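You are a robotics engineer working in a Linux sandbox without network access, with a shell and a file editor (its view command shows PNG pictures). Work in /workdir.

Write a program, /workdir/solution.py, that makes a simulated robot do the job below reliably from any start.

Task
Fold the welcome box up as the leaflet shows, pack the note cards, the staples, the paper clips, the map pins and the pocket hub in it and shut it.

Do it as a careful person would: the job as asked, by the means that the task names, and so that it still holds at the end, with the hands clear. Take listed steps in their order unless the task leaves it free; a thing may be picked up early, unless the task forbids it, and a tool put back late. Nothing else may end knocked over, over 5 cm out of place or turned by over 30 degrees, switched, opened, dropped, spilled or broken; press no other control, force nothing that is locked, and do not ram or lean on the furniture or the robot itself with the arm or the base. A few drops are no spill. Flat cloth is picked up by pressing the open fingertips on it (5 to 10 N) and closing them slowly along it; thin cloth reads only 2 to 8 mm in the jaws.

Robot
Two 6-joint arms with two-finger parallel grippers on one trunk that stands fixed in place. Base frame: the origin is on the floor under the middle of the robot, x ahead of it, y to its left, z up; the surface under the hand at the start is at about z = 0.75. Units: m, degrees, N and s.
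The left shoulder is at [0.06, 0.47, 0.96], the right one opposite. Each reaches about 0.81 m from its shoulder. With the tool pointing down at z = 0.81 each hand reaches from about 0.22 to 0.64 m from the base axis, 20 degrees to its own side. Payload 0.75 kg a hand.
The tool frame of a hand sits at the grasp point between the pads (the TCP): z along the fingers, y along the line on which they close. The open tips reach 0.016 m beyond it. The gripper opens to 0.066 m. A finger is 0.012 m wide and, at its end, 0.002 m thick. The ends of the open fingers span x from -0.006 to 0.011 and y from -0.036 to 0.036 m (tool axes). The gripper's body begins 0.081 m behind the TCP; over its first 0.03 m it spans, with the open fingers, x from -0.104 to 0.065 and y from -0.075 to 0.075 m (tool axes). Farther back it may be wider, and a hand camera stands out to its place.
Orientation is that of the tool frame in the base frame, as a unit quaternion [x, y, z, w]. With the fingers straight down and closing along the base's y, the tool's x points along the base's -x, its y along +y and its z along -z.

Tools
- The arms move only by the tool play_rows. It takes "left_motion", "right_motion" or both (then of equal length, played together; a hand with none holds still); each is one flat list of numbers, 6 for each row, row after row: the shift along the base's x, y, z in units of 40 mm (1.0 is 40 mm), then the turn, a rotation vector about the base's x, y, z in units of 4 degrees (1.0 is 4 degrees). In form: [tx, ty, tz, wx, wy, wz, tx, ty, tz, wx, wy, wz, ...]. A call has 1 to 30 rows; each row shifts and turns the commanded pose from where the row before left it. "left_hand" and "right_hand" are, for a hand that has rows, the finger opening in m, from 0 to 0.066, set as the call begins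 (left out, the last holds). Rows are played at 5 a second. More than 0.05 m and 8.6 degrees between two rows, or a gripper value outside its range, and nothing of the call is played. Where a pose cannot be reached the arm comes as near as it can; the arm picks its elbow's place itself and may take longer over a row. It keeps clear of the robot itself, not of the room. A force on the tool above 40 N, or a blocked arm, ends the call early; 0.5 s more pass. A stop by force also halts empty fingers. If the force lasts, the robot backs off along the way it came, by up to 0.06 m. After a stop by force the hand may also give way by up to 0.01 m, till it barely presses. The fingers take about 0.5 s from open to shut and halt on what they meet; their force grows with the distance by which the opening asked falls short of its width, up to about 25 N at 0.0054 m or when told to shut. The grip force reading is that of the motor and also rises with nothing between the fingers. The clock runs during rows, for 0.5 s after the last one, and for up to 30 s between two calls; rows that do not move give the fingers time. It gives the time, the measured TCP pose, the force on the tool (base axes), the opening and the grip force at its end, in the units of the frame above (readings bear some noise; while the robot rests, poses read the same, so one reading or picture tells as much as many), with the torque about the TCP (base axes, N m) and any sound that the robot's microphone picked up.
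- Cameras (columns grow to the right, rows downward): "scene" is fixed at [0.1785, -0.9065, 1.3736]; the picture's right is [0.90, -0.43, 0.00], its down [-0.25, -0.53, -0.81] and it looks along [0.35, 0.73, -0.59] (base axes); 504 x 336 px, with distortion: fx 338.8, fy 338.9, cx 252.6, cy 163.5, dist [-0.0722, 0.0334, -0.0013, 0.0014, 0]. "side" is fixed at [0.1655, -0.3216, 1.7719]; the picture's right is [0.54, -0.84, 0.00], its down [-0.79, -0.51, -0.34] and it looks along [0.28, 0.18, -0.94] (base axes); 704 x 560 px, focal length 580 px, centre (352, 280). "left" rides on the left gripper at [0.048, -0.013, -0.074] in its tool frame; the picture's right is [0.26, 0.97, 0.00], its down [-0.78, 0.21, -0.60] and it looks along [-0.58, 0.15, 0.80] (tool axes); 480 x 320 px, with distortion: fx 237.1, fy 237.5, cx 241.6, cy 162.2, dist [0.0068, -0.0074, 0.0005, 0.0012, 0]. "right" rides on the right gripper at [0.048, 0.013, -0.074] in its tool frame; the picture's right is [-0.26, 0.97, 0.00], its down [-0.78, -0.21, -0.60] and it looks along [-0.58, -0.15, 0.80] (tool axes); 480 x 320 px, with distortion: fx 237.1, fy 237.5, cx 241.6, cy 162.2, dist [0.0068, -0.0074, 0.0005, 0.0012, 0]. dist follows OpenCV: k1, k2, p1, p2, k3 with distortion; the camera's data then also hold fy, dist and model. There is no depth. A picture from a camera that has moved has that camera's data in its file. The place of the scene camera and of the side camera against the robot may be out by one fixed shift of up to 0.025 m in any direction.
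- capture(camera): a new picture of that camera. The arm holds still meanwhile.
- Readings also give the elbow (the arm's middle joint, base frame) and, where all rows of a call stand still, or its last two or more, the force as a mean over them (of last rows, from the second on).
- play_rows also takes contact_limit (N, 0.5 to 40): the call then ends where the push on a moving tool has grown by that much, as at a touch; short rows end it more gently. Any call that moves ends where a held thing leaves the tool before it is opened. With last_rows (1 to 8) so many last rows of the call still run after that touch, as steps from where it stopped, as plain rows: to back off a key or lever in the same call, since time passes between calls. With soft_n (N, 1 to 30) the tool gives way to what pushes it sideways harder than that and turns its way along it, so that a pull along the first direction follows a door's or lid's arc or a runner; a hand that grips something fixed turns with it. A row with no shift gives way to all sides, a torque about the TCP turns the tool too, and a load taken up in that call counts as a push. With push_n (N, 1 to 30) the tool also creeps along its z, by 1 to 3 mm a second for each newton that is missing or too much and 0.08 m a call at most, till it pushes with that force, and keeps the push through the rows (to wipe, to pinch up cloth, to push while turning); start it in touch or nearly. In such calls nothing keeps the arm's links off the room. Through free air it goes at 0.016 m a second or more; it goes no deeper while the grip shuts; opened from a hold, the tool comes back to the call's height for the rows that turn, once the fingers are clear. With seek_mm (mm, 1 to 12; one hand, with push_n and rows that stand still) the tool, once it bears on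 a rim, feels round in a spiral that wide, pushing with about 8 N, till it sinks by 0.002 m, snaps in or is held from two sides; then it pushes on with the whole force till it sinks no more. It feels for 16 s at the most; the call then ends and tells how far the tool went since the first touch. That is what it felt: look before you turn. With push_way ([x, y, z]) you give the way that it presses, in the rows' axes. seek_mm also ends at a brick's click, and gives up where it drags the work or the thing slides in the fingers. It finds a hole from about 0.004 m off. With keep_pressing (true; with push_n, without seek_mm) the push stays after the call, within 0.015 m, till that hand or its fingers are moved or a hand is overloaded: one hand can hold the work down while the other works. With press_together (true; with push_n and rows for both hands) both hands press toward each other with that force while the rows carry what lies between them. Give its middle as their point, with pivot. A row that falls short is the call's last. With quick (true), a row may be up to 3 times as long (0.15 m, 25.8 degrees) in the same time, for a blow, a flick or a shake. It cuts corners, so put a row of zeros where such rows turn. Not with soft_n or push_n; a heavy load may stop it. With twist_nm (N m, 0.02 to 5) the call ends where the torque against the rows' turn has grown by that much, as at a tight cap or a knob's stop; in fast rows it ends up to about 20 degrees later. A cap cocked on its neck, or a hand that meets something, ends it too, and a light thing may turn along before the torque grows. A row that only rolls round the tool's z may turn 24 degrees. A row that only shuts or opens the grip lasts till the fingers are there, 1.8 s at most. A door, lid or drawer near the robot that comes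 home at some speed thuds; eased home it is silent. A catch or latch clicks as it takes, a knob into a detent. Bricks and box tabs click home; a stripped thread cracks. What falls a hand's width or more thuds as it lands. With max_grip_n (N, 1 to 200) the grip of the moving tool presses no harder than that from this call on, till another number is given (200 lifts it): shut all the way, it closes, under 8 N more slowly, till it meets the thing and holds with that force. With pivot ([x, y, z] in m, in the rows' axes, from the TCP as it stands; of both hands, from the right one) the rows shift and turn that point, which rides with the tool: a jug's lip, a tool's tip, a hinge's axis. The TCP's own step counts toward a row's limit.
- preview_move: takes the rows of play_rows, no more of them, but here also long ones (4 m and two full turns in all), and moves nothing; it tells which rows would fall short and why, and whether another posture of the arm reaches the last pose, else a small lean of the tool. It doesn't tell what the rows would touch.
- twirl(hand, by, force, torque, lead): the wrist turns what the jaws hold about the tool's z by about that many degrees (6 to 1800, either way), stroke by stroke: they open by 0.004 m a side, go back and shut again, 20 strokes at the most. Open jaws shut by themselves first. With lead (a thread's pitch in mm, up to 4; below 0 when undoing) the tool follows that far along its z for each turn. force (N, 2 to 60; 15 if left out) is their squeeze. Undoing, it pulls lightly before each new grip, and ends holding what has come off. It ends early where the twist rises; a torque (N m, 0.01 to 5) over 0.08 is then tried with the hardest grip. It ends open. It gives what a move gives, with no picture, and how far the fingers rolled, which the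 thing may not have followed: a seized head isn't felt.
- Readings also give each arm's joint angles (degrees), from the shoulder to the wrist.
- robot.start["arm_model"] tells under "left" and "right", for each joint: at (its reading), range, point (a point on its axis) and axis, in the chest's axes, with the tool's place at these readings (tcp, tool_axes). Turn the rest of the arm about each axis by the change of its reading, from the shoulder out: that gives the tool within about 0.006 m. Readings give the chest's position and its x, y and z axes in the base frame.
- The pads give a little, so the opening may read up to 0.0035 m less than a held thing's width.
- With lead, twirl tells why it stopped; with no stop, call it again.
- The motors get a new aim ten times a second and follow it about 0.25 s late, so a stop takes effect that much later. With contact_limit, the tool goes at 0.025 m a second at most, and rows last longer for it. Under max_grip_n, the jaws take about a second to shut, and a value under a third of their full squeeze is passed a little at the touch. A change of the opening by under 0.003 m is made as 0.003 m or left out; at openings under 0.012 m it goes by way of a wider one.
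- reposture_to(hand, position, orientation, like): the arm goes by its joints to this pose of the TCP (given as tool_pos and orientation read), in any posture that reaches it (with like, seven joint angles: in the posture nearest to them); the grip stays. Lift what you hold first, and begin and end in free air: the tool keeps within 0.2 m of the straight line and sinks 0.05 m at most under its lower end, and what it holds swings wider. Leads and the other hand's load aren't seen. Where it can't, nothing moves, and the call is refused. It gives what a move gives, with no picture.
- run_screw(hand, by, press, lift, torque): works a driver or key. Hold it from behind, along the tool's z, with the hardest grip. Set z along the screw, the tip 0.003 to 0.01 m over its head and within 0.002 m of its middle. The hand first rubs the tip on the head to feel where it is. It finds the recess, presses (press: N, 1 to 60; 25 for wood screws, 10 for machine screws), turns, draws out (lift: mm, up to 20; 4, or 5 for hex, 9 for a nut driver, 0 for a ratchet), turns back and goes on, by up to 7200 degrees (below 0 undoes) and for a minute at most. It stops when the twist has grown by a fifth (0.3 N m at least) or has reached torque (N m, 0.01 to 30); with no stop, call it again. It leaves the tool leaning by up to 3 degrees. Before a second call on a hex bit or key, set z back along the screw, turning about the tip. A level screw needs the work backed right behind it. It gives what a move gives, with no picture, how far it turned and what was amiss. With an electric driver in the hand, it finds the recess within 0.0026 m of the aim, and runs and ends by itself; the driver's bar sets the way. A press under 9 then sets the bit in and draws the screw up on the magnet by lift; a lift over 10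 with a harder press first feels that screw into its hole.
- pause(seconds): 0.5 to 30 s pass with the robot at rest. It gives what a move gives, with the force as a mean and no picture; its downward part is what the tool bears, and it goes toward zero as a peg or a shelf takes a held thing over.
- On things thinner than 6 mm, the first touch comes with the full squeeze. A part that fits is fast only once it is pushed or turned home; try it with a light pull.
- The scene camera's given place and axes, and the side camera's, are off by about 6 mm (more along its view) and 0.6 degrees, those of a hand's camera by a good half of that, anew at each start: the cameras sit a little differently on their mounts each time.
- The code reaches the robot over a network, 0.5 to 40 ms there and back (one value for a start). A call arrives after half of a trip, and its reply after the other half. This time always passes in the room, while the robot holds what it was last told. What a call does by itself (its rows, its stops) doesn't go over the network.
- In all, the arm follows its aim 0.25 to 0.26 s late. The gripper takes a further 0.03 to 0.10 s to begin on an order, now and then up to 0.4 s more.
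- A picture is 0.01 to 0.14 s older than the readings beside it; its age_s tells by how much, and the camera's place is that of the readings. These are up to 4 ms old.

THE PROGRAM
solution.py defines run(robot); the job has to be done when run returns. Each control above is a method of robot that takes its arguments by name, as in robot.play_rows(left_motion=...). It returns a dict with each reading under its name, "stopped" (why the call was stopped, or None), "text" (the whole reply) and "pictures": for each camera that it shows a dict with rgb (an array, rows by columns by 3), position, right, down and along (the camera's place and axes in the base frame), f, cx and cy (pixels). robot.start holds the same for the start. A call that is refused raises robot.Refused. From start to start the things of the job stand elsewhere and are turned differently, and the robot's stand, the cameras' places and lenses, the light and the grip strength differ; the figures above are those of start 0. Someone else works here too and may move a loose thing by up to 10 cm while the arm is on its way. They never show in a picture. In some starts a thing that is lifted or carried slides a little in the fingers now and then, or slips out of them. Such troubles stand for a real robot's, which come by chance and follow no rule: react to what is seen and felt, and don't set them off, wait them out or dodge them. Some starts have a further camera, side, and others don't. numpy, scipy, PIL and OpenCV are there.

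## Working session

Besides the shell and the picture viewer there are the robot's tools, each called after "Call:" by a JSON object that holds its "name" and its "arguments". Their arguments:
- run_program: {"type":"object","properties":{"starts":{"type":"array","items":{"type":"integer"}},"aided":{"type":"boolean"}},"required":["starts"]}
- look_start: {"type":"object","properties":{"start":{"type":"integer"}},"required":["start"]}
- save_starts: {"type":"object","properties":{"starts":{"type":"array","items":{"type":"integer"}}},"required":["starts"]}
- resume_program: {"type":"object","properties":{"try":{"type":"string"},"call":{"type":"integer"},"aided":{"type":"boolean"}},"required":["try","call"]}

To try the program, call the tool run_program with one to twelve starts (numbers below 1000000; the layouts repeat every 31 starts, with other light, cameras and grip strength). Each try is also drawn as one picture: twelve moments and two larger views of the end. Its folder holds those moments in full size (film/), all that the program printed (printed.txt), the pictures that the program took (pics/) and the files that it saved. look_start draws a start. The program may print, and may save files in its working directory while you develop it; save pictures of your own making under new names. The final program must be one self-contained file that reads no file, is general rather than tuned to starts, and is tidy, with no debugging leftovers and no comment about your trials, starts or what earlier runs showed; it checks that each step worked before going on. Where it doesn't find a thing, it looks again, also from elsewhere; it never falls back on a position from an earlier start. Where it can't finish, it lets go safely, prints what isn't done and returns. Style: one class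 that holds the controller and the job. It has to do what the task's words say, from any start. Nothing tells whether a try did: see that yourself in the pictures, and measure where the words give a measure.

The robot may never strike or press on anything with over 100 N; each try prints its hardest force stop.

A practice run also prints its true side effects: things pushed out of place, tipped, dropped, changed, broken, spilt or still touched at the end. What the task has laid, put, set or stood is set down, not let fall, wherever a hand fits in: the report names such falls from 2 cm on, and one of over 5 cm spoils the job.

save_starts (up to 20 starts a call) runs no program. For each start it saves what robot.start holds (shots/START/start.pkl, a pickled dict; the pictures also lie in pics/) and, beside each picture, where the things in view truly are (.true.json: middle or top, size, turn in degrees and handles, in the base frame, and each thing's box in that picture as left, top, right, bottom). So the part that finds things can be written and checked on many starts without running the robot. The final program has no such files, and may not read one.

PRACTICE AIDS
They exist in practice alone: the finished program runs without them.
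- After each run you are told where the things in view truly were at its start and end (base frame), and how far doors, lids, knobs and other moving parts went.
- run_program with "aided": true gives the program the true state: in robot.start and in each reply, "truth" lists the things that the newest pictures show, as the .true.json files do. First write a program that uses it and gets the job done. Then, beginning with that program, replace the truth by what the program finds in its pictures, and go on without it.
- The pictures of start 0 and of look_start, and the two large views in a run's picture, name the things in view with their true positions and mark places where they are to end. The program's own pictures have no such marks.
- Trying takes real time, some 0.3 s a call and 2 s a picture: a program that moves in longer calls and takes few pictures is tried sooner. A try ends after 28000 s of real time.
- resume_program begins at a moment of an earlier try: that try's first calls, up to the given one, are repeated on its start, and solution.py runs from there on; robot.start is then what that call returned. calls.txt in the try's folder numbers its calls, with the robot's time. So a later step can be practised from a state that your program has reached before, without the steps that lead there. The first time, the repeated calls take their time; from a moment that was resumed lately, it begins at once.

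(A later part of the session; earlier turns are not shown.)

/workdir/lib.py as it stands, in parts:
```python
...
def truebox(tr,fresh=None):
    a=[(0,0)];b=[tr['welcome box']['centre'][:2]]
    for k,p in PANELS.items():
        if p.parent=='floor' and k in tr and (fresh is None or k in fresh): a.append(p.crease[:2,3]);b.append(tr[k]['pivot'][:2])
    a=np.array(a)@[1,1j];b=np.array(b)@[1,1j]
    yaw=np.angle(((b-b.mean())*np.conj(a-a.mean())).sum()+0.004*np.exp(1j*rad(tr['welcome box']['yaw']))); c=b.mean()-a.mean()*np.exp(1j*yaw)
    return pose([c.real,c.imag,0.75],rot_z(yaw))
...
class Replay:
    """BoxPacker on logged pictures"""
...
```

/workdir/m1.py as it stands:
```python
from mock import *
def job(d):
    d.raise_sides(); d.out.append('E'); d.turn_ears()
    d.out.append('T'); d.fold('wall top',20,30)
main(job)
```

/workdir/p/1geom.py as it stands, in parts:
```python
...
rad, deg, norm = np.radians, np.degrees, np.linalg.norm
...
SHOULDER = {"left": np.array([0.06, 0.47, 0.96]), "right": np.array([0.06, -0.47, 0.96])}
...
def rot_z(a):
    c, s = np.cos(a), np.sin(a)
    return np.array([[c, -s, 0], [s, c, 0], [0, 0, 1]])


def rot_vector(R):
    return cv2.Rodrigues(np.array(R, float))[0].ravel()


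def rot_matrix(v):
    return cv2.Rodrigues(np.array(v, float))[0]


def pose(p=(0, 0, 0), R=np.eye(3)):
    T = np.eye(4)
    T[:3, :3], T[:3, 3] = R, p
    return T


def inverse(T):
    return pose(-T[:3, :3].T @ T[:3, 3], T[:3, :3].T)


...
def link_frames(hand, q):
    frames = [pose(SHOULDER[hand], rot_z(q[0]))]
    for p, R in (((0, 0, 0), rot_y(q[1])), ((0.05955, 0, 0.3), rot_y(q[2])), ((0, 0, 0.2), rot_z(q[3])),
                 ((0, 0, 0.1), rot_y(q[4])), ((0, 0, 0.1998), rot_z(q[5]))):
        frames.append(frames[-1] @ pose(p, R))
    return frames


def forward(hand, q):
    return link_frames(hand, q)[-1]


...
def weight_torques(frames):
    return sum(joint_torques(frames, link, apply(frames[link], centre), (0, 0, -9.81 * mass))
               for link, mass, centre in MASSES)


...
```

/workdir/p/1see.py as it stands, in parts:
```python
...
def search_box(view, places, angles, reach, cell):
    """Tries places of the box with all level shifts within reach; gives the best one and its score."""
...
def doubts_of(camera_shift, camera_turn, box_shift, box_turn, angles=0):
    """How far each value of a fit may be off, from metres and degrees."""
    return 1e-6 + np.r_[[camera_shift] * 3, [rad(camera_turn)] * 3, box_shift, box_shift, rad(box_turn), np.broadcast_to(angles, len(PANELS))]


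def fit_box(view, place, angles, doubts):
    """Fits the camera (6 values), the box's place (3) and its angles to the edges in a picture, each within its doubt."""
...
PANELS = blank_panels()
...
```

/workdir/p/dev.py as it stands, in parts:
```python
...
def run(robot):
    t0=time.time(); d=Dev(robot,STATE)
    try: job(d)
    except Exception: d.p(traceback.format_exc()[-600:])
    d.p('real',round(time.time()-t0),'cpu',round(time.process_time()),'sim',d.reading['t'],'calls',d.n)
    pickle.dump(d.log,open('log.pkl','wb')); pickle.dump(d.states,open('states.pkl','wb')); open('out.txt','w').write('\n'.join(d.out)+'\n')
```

```bash
cd /workdir; cat > o <<'E'
#!/bin/sh
cd /workdir; n=${1:-$(ls runs | tail -1 | cut -c1-3)}; for r in runs/$n*; do echo "== $r"; grep -v '^ *[~^]*$' $r/out.txt | grep -v "${2:-zzzz}"; done
E
chmod +x o; ./o
```

```text
== runs/073_start0
cal 2 2 1 1 2 2 2 3 3 1 1 1 2 2 1 2
left [-0.9  0.3 -0.2  2.6  0.8  1.2] [-0.5 -2.9  4.3]
right [ 0.7 -0.3  0.5 -1.2  0.   3.9] [0.7 1.2 1. ]
box err -3.9 -0.1 0.2 @ 0.347 -0.19 152  tray err -4.0 3.0 0.0 edge [0.179 0.155]
MARK surveyed 48 t 152.2
65 look r UNSURE 48 0.80 err -4.9 0.2 0.2 ls-20 @ 0.333 -0.184 151  ls=27
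67 look r  37 0.75 err -4.0 -0.6 0.4 @ 0.333 -0.184 151 
left side hold 153 held 90 set 27.3 score -6
83 look r  57 0.77 err -3.9 -1.1 0.5 @ 0.333 -0.184 151  ls=58
left side hold 153 held 107 set 58.2 score -6
92 STOP stopped in row 5 (right hand): the held thing left the tool; the commanded pose is now the measured one
92 NOTE stopped in row 5 (right hand) : the held thing left the tool; the commanded pose is now the measured one
99 look r  58 0.75 err -4.2 -1.2 0.2 lfe+11 lbe+11 @ 0.328 -0.183 152  lfe=-11 ls=82 lbe=-11
RESCUE
left side hold 153 held 159 set 81.3 score -6
114 look r  57 0.76 err -4.5 -0.7 0.1 lfe+16 lbe+16 @ 0.321 -0.183 153  lfe=-27 ls=91 lbe=-27
RESCUE
left side hold 167 held 168 set 90.2 score -6
shift to [ 0.381 -0.183] 153
124 look r  45 0.90 err -4.4 -0.8 0.2 @ 0.383 -0.181 152  ls=90
141 look r  77 0.89 err -4.9 -0.0 0.3 @ 0.385 -0.183 151  rs=7
right side hold 153 held 101 set 5.5 score -28
158 look r  67 0.76 err -4.1 -0.2 0.2 rs-3 @ 0.386 -0.185 151  rs=37
right side hold 153 held 79 set 34.7 score -24
174 look r  79 0.83 err -4.0 -0.5 0.1 @ 0.386 -0.186 151  rs=65
right side hold 153 held 113 set 63.4 score -20
189 look r  47 0.66 err -4.0 -0.9 0.4 rs+9 rfe+33 rbe+33 @ 0.389 -0.188 150  rfe=-33 rs=86 rbe=-33
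RESCUE
right side hold 153 held 159 set 86.0 score -18
198 STOP stopped in row 5 (right hand): the held thing left the tool; the commanded pose is now the measured one
198 NOTE stopped in row 5 (right hand) : the held thing left the tool; the commanded pose is now the measured one
205 look r  51 0.72 err -4.9 -0.1 0.2 rfe+7 rbe+7 @ 0.395 -0.19 150  rfe=-40 rs=94 rbe=-40
right side hold 159 held 166 set 93.4 score -4
MARK sides 205 t 467.4
224 look r  77 0.81 err -4.0 0.0 0.1 rfe+7 @ 0.394 -0.191 150  ls=88 lbe=91
left back ear turn 155 set 91.4 score -6
241 look r  57 0.82 err -4.9 -0.5 0.3 rfe+7 @ 0.393 -0.19 150  rs=92 rbe=92
right back ear turn 155 set 92.6 score -34
shift to [ 0.388 -0.22 ] 158
251 look r  41 0.63 err -4.4 -1.4 0.6 rfe+5 @ 0.392 -0.218 157  ls=87
271 look r  49 0.85 err -2.7 -0.7 0.3 rfe+5 @ 0.393 -0.217 158  lfe=88
left front ear turn 147 set 86.6 score -21
shift to [ 0.39  -0.218] 174
281 look r  39 0.75 err -3.9 -0.8 0.1 rfe+5 @ 0.397 -0.22 173 
shift to [ 0.374 -0.191] 173
290 look r  48 0.78 err -3.9 -1.0 0.3 @ 0.378 -0.192 173 
308 look r  79 0.80 err -5.0 -0.1 -0.1 @ 0.376 -0.19 172  rfe=86
right front ear turn 147 set 84.9 score -12
MARK ears 308 t 715.3
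real 765 cpu 40 sim 715.3 calls 308
== runs/073_start20
cal 7 3 5 5 6 2 3 5 1 4 3 7 4 2 3 5
left [ 1.8 -0.4  0.4 -3.5  3.9 -4. ] [ 0.9 -1.3 -8.1]
right [ 1.1 -0.   0.1 -1.5  0.2 -1.3] [ 4.  -0.9  1.6]
box err -4.4 3.1 0.9 @ 0.481 -0.191 179  tray err -10.0 7.0 3.0 edge [0.331 0.275]
MARK surveyed 44 t 140.7
shift to [ 0.477 -0.248] 180
55 look r  78 0.91 err -4.3 2.0 1.2 @ 0.479 -0.248 178 
72 look r  69 0.88 err -2.9 3.3 1.2 rs-3 @ 0.482 -0.247 177  rs=34
right side hold 153 held 78 set 31.3 score -8
88 look r  68 0.88 err -2.5 3.0 1.1 @ 0.485 -0.247 178  rs=63
right side hold 153 held 110 set 61.8 score -9
103 look r  56 0.76 err -3.3 2.5 1.1 rfe+33 rbe+33 @ 0.493 -0.25 177  rfe=-33 rs=88 rbe=-33
RESCUE
right side hold 153 held 160 set 87.1 score -10
112 STOP stopped in row 4 (right hand): the held thing left the tool; the commanded pose is now the measured one
112 NOTE stopped in row 4 (right hand) : the held thing left the tool; the commanded pose is now the measured one
120 look r  66 0.82 err -3.2 1.9 1.3 rfe+8 rbe+8 @ 0.502 -0.25 177  rfe=-42 rs=95 rbe=-42
right side hold 157 held 164 set 94.1 score -11
shift to [ 0.459 -0.248] 178
129 look r  53 0.82 err -3.1 1.1 1.4 rfe+4 rbe+8 @ 0.465 -0.251 177 
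146 look r  44 0.95 err -3.1 1.9 1.1 rfe+3 ls+3 @ 0.449 -0.254 176 
left side hold 153 held 98 set 3.2 score -16
163 look r  39 0.71 err -0.7 0.9 1.4 rs-4 rfe+3 ls+31 @ 0.443 -0.254 175  ls=5
RESCUE
left side hold 153 held 95 set 5.0 score -9
180 look r  33 0.77 err -1.6 -0.0 1.7 ls+7 @ 0.434 -0.254 174  ls=33
left side hold 153 held 85 set 40.1 score -8
196 look r  43 0.81 err -2.5 -0.2 1.3 @ 0.433 -0.255 174  ls=65
left side hold 153 held 114 set 65.5 score -8
205 STOP stopped in row 4 (right hand): the held thing left the tool; the commanded pose is now the measured one
205 NOTE stopped in row 4 (right hand) : the held thing left the tool; the commanded pose is now the measured one
213 look r  41 0.82 err -2.1 0.2 1.1 @ 0.424 -0.256 175  ls=82
left side hold 153 held 156 set 83.1 score -8
228 look r  38 0.78 err -4.5 0.7 0.8 ls+17 lfe+11 lbe+11 @ 0.413 -0.253 172  lbe=-11 lfe=-11 ls=87
RESCUE
left side hold 164 held 165 set 87.3 score -8
243 look r  44 0.88 err -1.9 0.4 1.1 lbe+4 @ 0.404 -0.251 171  lbe=-15 lfe=-15 ls=89
left side hold 168 held 169 set 88.9 score -8
MARK sides 243 t 538.5
260 look r  80 0.84 err -5.0 1.6 0.8 @ 0.407 -0.25 172  lbe=91
left back ear turn 155 set 92.4 score -5
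278 look r  87 0.92 err -5.5 1.5 1.1 @ 0.405 -0.252 171  rs=92 rbe=91
right back ear turn 155 set 92.2 score -6
295 look r  43 0.66 err -4.8 1.3 0.9 @ 0.402 -0.252 170  lfe=87 ls=87
left front ear turn 147 set 85.8 score -9
shift to [ 0.397 -0.221] 187
305 look r  51 0.84 err -3.4 1.5 0.8 @ 0.401 -0.228 185 
323 look r  68 0.83 err -5.4 2.4 0.5 @ 0.403 -0.229 185  rfe=88
right front ear turn 147 set 87.4 score -17
MARK ears 323 t 734.8
real 802 cpu 40 sim 734.8 calls 323
== runs/073_start6
cal 2 2 3 2 3 3 2 1 3 1 2 1 1 1 3 1
left [ 0.2 -0.1 -0.1 -0.7 -0.8  0.2] [-2.4 -0.4  6.2]
right [ 1.2  0.2 -0.1 -3.4 -1.8 -4.8] [ 0.8 -0.9  5.6]
box err 4.4 -2.4 0.1 @ 0.338 -0.095 184  tray err 3.0 0.0 0.0 edge [0.166 0.15 ]
MARK surveyed 46 t 150.0
63 look r  37 0.71 err 8.1 -2.3 0.3 ls+37 @ 0.338 -0.096 184  ls=3
RESCUE
left side hold 153 held 100 set 3.1 score -9
76 STOP stopped in row 2 (right hand): the force on the tool passed its limit at 40 N (the readings are from after the
76 NOTE stopped in row 2 (right hand) : the force on the tool passed its limit at 40 N (the readings are from after the stop); the
 * 2, opening=span, max_grip_n=200, force=(0, 0, -12))
  File "solution.py", line 578, in move
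    self.play(hand, path, **options)
  File "solution.py", line 570, in play
    raise Trouble(f"the {hand} arm stopped: {reply['stopped'] or 'a row fell short'}")
<run_path>.Trouble: the right arm stopped: stopped in row 2 (right hand): the force on the tool passed its limit at 40 N (the readings are from after the stop); the commanded pose is now the measured one
real 214 cpu 30 sim 207.2 calls 76
== runs/073_start8
cal 2 1 2 2 1 2 2 2 3 5 1 3 5 4 3 4
left [ 0.4  0.1 -0.  -0.4  0.8  0.3] [-1.9  0.3 -1.6]
right [-0.2 -0.  -0.1  1.2  0.2 -2.5] [-3.4 -5.5  4.4]
box err -0.3 1.3 0.2 @ 0.523 -0.32 163  tray err -140.0 605.0 5.0 edge [0.166 0.15 ]
MARK surveyed 47 t 144.4
64 look r  60 0.82 err 0.1 1.3 0.2 @ 0.526 -0.32 163  rs=36
right side hold 153 held 76 set 34.5 score -11
shift to [ 0.506 -0.319] 163
75 look r  77 0.97 err -0.3 1.3 0.0 @ 0.507 -0.32 164 
91 look r  56 0.76 err 0.3 0.8 0.2 rs+27 @ 0.509 -0.321 164  rs=62
RESCUE
right side hold 153 held 111 set 62.5 score -8
106 look r  57 0.76 err -0.4 1.1 0.2 rfe+17 rbe+17 @ 0.516 -0.323 163  rfe=-17 rs=88 rbe=-17
RESCUE
right side hold 153 held 156 set 87.5 score -8
115 STOP stopped in row 5 (right hand): the held thing left the tool; the commanded pose is now the measured one
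115 NOTE stopped in row 5 (right hand) : the held thing left the tool; the commanded pose is now the measured one
122 look r  56 0.79 err -0.4 1.1 0.3 rfe+19 rbe+19 @ 0.525 -0.325 164  rfe=-36 rs=92 rbe=-36
RESCUE
right side hold 157 held 164 set 91.9 score -9
shift to [ 0.485 -0.325] 156
131 look r  43 0.97 err -0.2 0.8 0.1 @ 0.488 -0.324 156 
148 look r  50 1.00 err -0.0 0.9 0.2 @ 0.484 -0.322 155 
left side hold 153 held 97 set 1.1 score -8
165 look r  31 0.74 err 2.1 -0.5 1.0 ls+18 @ 0.474 -0.319 154  ls=18
RESCUE
left side hold 153 held 92 set 18.4 score -7
182 look r  43 0.87 err 0.9 0.2 0.4 @ 0.468 -0.318 154  ls=46
left side hold 153 held 93 set 46.4 score -7
198 look r  44 0.85 err 0.6 0.3 0.3 @ 0.468 -0.318 154  ls=67
left side hold 153 held 118 set 67.3 score -7
213 look r  30 0.60 err -2.6 2.2 0.1 ls-3 lfe+5 lbe+5 @ 0.461 -0.316 154  lbe=-5 ls=85 lfe=-5
left side hold 153 held 157 set 81.2 score -7
228 look r  40 0.79 err -0.6 0.6 0.1 ls+14 lfe+16 lbe+16 @ 0.447 -0.309 153  lbe=-16 ls=88 lfe=-16
RESCUE
left side hold 168 held 167 set 88.1 score -7
MARK sides 228 t 503.8
shift to [ 0.427 -0.309] 161
237 look r  40 0.90 err 0.2 0.7 0.1 @ 0.428 -0.31 161 
255 look r  86 0.88 err 0.5 0.9 0.1 @ 0.429 -0.308 161  lbe=91
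left back ear turn 155 set 92.0 score -6
shift to [ 0.43  -0.308] 169
265 look r  59 0.87 err -0.0 1.1 0.1 @ 0.431 -0.312 168 
285 look r  84 0.94 err -0.0 0.9 0.2 @ 0.43 -0.311 168  rbe=92
right back ear turn 155 set 92.3 score -7
302 look r  57 0.75 err 0.7 1.5 0.1 @ 0.429 -0.311 168  ls=87 lfe=87
left front ear turn 147 set 86.2 score -8
shift to [ 0.41  -0.249] 184
312 look r  54 0.79 err -0.0 1.0 0.2 @ 0.41 -0.255 183  rs=91
330 look r  70 0.81 err -0.1 1.6 -0.0 @ 0.41 -0.255 183  rfe=87 fw=-1
right front ear turn 147 set 86.6 score -16
MARK ears 330 t 777.6
real 845 cpu 76 sim 777.6 calls 330
```

```bash
cd /workdir
cat > t13.py <<'E'
from lib import *
import os
for n in (20,0,8):
    fn=f'v/views{n}.pkl'
    if not os.path.exists(fn):
        b=Replay(f'073_start{n}'); S=pickle.load(open(f'runs/073_start{n}/states.pkl','rb')); b.arm=S[min(S)]['arm']; V=[]; B0=truebox(b.L[16]['truth'])
        for i,e in enumerate(b.L[1:]):
            if 'welcome box' not in e['fresh']: continue
            v=b.view(e); B=B0 if i<17 else truebox(e['truth'],e['fresh']); A={k:e['truth'][k]['now'] if k in e['truth'] else 0 for k in PANELS}
            P=search_box(v,[B@pose(R=rot_z(a)) for a in (-.02,0,.02)],A,0.015,0.002)[0]; v.pose=B@inverse(P)@v.pose
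            for _ in range(2): f=fit_box(v,B,A,doubts_of(.005,1,0,0,0.3)); v.pose=f.camera
            if f.share>.6:
                v.true=f.camera; v.cov=np.linalg.inv(f.known[:6,:6]+np.eye(6)); v.flat=i<17; v.rgb=v.shade=None; V.append(v)
        pickle.dump(V,open(fn,'wb'))
    V=pickle.load(open(fn,'rb'))
    for h in ('right','left'):
        E=[v for v in V if v.hand==h]
        for v in E: v.tau=weight_torques(link_frames(h,v.q)); v.X=inverse(forward(h,v.q))@v.read; v.tr=np.linalg.cholesky(np.linalg.inv(v.cov+np.diag(doubts_of(.0003 if v.flat else .0007,.05 if v.flat else .15,0,0)[:6]**2)))
        for name,use in [('off',[0]),('sag',[0,1]),('play',[0,2]),('scale',[0,3]),('base',[0,4]),('sin',[0,5,6])]:
            def res(x,sp=0):
                P=np.zeros((7,6)); P[use]=x[6:].reshape(-1,6); o=[]
                Bs=pose(SHOULDER[h]+P[4,:3]*.2,rot_matrix(P[4,3:]))@pose(-SHOULDER[h])
                for v in E:
                    q=v.q+P[0]+P[1]*v.tau/[1,3,2,.5,.5,.1]+P[2]*np.tanh(v.tau/[1,.1,.1,.03,.03,.01])+P[3]*v.q+P[5]*np.sin(v.q)+P[6]*np.cos(v.q)
                    D=inverse(v.true)@Bs@forward(h,q)@v.X@pose(x[:3],rot_matrix(x[3:6])); o.append(np.r_[D[:3,3],rot_vector(D[:3,:3])]@v.tr)
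                return np.array(o) if sp else np.r_[np.ravel(o),x[:3]/.005,x[3:6]/.006,x[6:]/.03]
            r=least_squares(res,np.zeros(6+6*len(use)),method='lm')
            print(n,h,len(E),name,'rms',res(r.x,1).std().round(2),*deg(r.x[6:]).round(1).reshape(-1,6)[len(use)>1:])
E
python3 t13.py
```

```text
20 right 26 off rms 1.25 [ 0.5 -0.  -0.1 -1.4  0.2 -0.9]
20 right 26 sag rms 1.15 [ 0.  -0.1  0.2  0.2 -0.2 -0. ]
20 right 26 play rms 1.18 [ 0.  -0.  -0.1  0.1  0.1 -0.1]
20 right 26 scale rms 1.09 [-0.3 -0.4 -0.2 -0.   0.1 -0.1]
20 right 26 base rms 1.09 [ 0.3  0.7 -0.1 -0.2  0.3  0.2]
20 right 26 sin rms 1.0 [-0.3 -0.7  0.6 -0.1 -0.4 -0.2] [-0.  -0.7  0.3  0.5 -0.1 -0.2]
20 left 9 off rms 3.04 [ 2.  -0.2 -0.1 -3.5  3.9 -3. ]
20 left 9 sag rms 2.68 [ 0.  -0.1 -1.   1.  -0.   0.3]
20 left 9 play rms 2.92 [ 0.  -0.  -0.1  0.2 -0.1  0.1]
20 left 9 scale rms 2.69 [-0.4  0.1  0.4 -0.2  0.4  0.1]
20 left 9 base rms 1.96 [ 3.9  1.1 -0.  -0.   0.6  0.5]
20 left 9 sin rms 2.55 [ 0.4  0.  -1.3 -0.4 -0.8  0.3] [-0.3  0.7 -0.2 -0.  -0.4 -0.2]
0 right 26 off rms 1.02 [ 0.4 -0.2 -0.2 -1.2  0.4  3.7]
0 right 26 sag rms 0.87 [ 0.  -0.2 -0.3 -0.2  0.  -0.1]
0 right 26 play rms 0.99 [ 0.  -0.1 -0.1 -0.   0.1 -0. ]
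0 right 26 scale rms 0.86 [-0.1 -0.2  0.2  0.3  0.2 -0. ]
0 right 26 base rms 0.64 [0.7 0.6 0.1 0.  0.2 0.1]
0 right 26 sin rms 0.79 [-0.2 -0.4  0.5  0.3 -0.2 -0.2] [ 0.  -0.4 -0.1 -0.2 -0.3 -0.1]
0 left 9 off rms 1.09 [-0.6  0.4 -0.4  2.5  0.8  1.7]
0 left 9 sag rms 0.81 [ 0.  -0.1 -0.3  0.2  0.2 -0.1]
0 left 9 play rms 1.05 [ 0.   0.2 -0.2  0.1 -0.   0. ]
0 left 9 scale rms 0.74 [-0.3 -0.4 -0.2 -0.2 -0.1 -0. ]
0 left 9 base rms 0.57 [ 0.9 -0.6  0.3  0.5  0.3 -0.4]
0 left 9 sin rms 0.68 [-0.1 -0.4 -0.1 -0.2 -0.  -0.1] [-0.2  0.2  0.2 -0.1  0.1 -0.1]
8 right 27 off rms 1.03 [-0.4 -0.1 -0.1  1.2  0.1 -2.4]
8 right 27 sag rms 0.83 [ 0.   0.1  0.3  0.3  0.2 -0.1]
8 right 27 play rms 0.92 [ 0.  -0.  -0.1  0.1  0.   0. ]
8 right 27 scale rms 0.83 [-0.1 -0.4 -0.4 -0.2 -0.4 -0. ]
8 right 27 base rms 0.57 [ 0.1  0.   0.1  0.1  0.5 -0.2]
8 right 27 sin rms 0.77 [-0.  -0.2 -0.6 -0.3 -0.6 -0.1] [ 0.1  0.8  0.5  0.3  0.5 -0.1]
8 left 9 off rms 0.87 [ 0.4  0.3 -0.2 -0.5  0.8  0.6]
8 left 9 sag rms 0.84 [ 0.   0.  -0.4  0.3  0.1  0.2]
8 left 9 play rms 0.85 [ 0.   0.1 -0.1  0.1 -0.   0. ]
8 left 9 scale rms 0.83 [ 0.2  0.1  0.1 -0.  -0.1 -0. ]
8 left 9 base rms 0.64 [1.  0.4 0.4 0.1 0.1 0.1]
8 left 9 sin rms 0.81 [ 0.1 -0.1 -0.2 -0.   0.   0. ] [ 0.1 -0.1 -0.1 -0.1  0.3 -0.1]
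```

```bash
cd /workdir; ls; wc -l p/*.py
```

```text
__pycache__
lib.py
m1.py
mk
mock.py
o
p
pics
runs
shots
show.py
solution.py
src
start0
t1.py
t10.py
t11.py
t12.py
t13.py
t2.py
t3.py
t4.py
t5.py
t6.py
t7.py
t8.py
t9.py
v
  280 p/1geom.py
  181 p/1see.py
  244 p/2arm.py
  169 p/3see.py
  227 p/4job.py
   79 p/dev.py
    6 p/x.py
 1186 total
```

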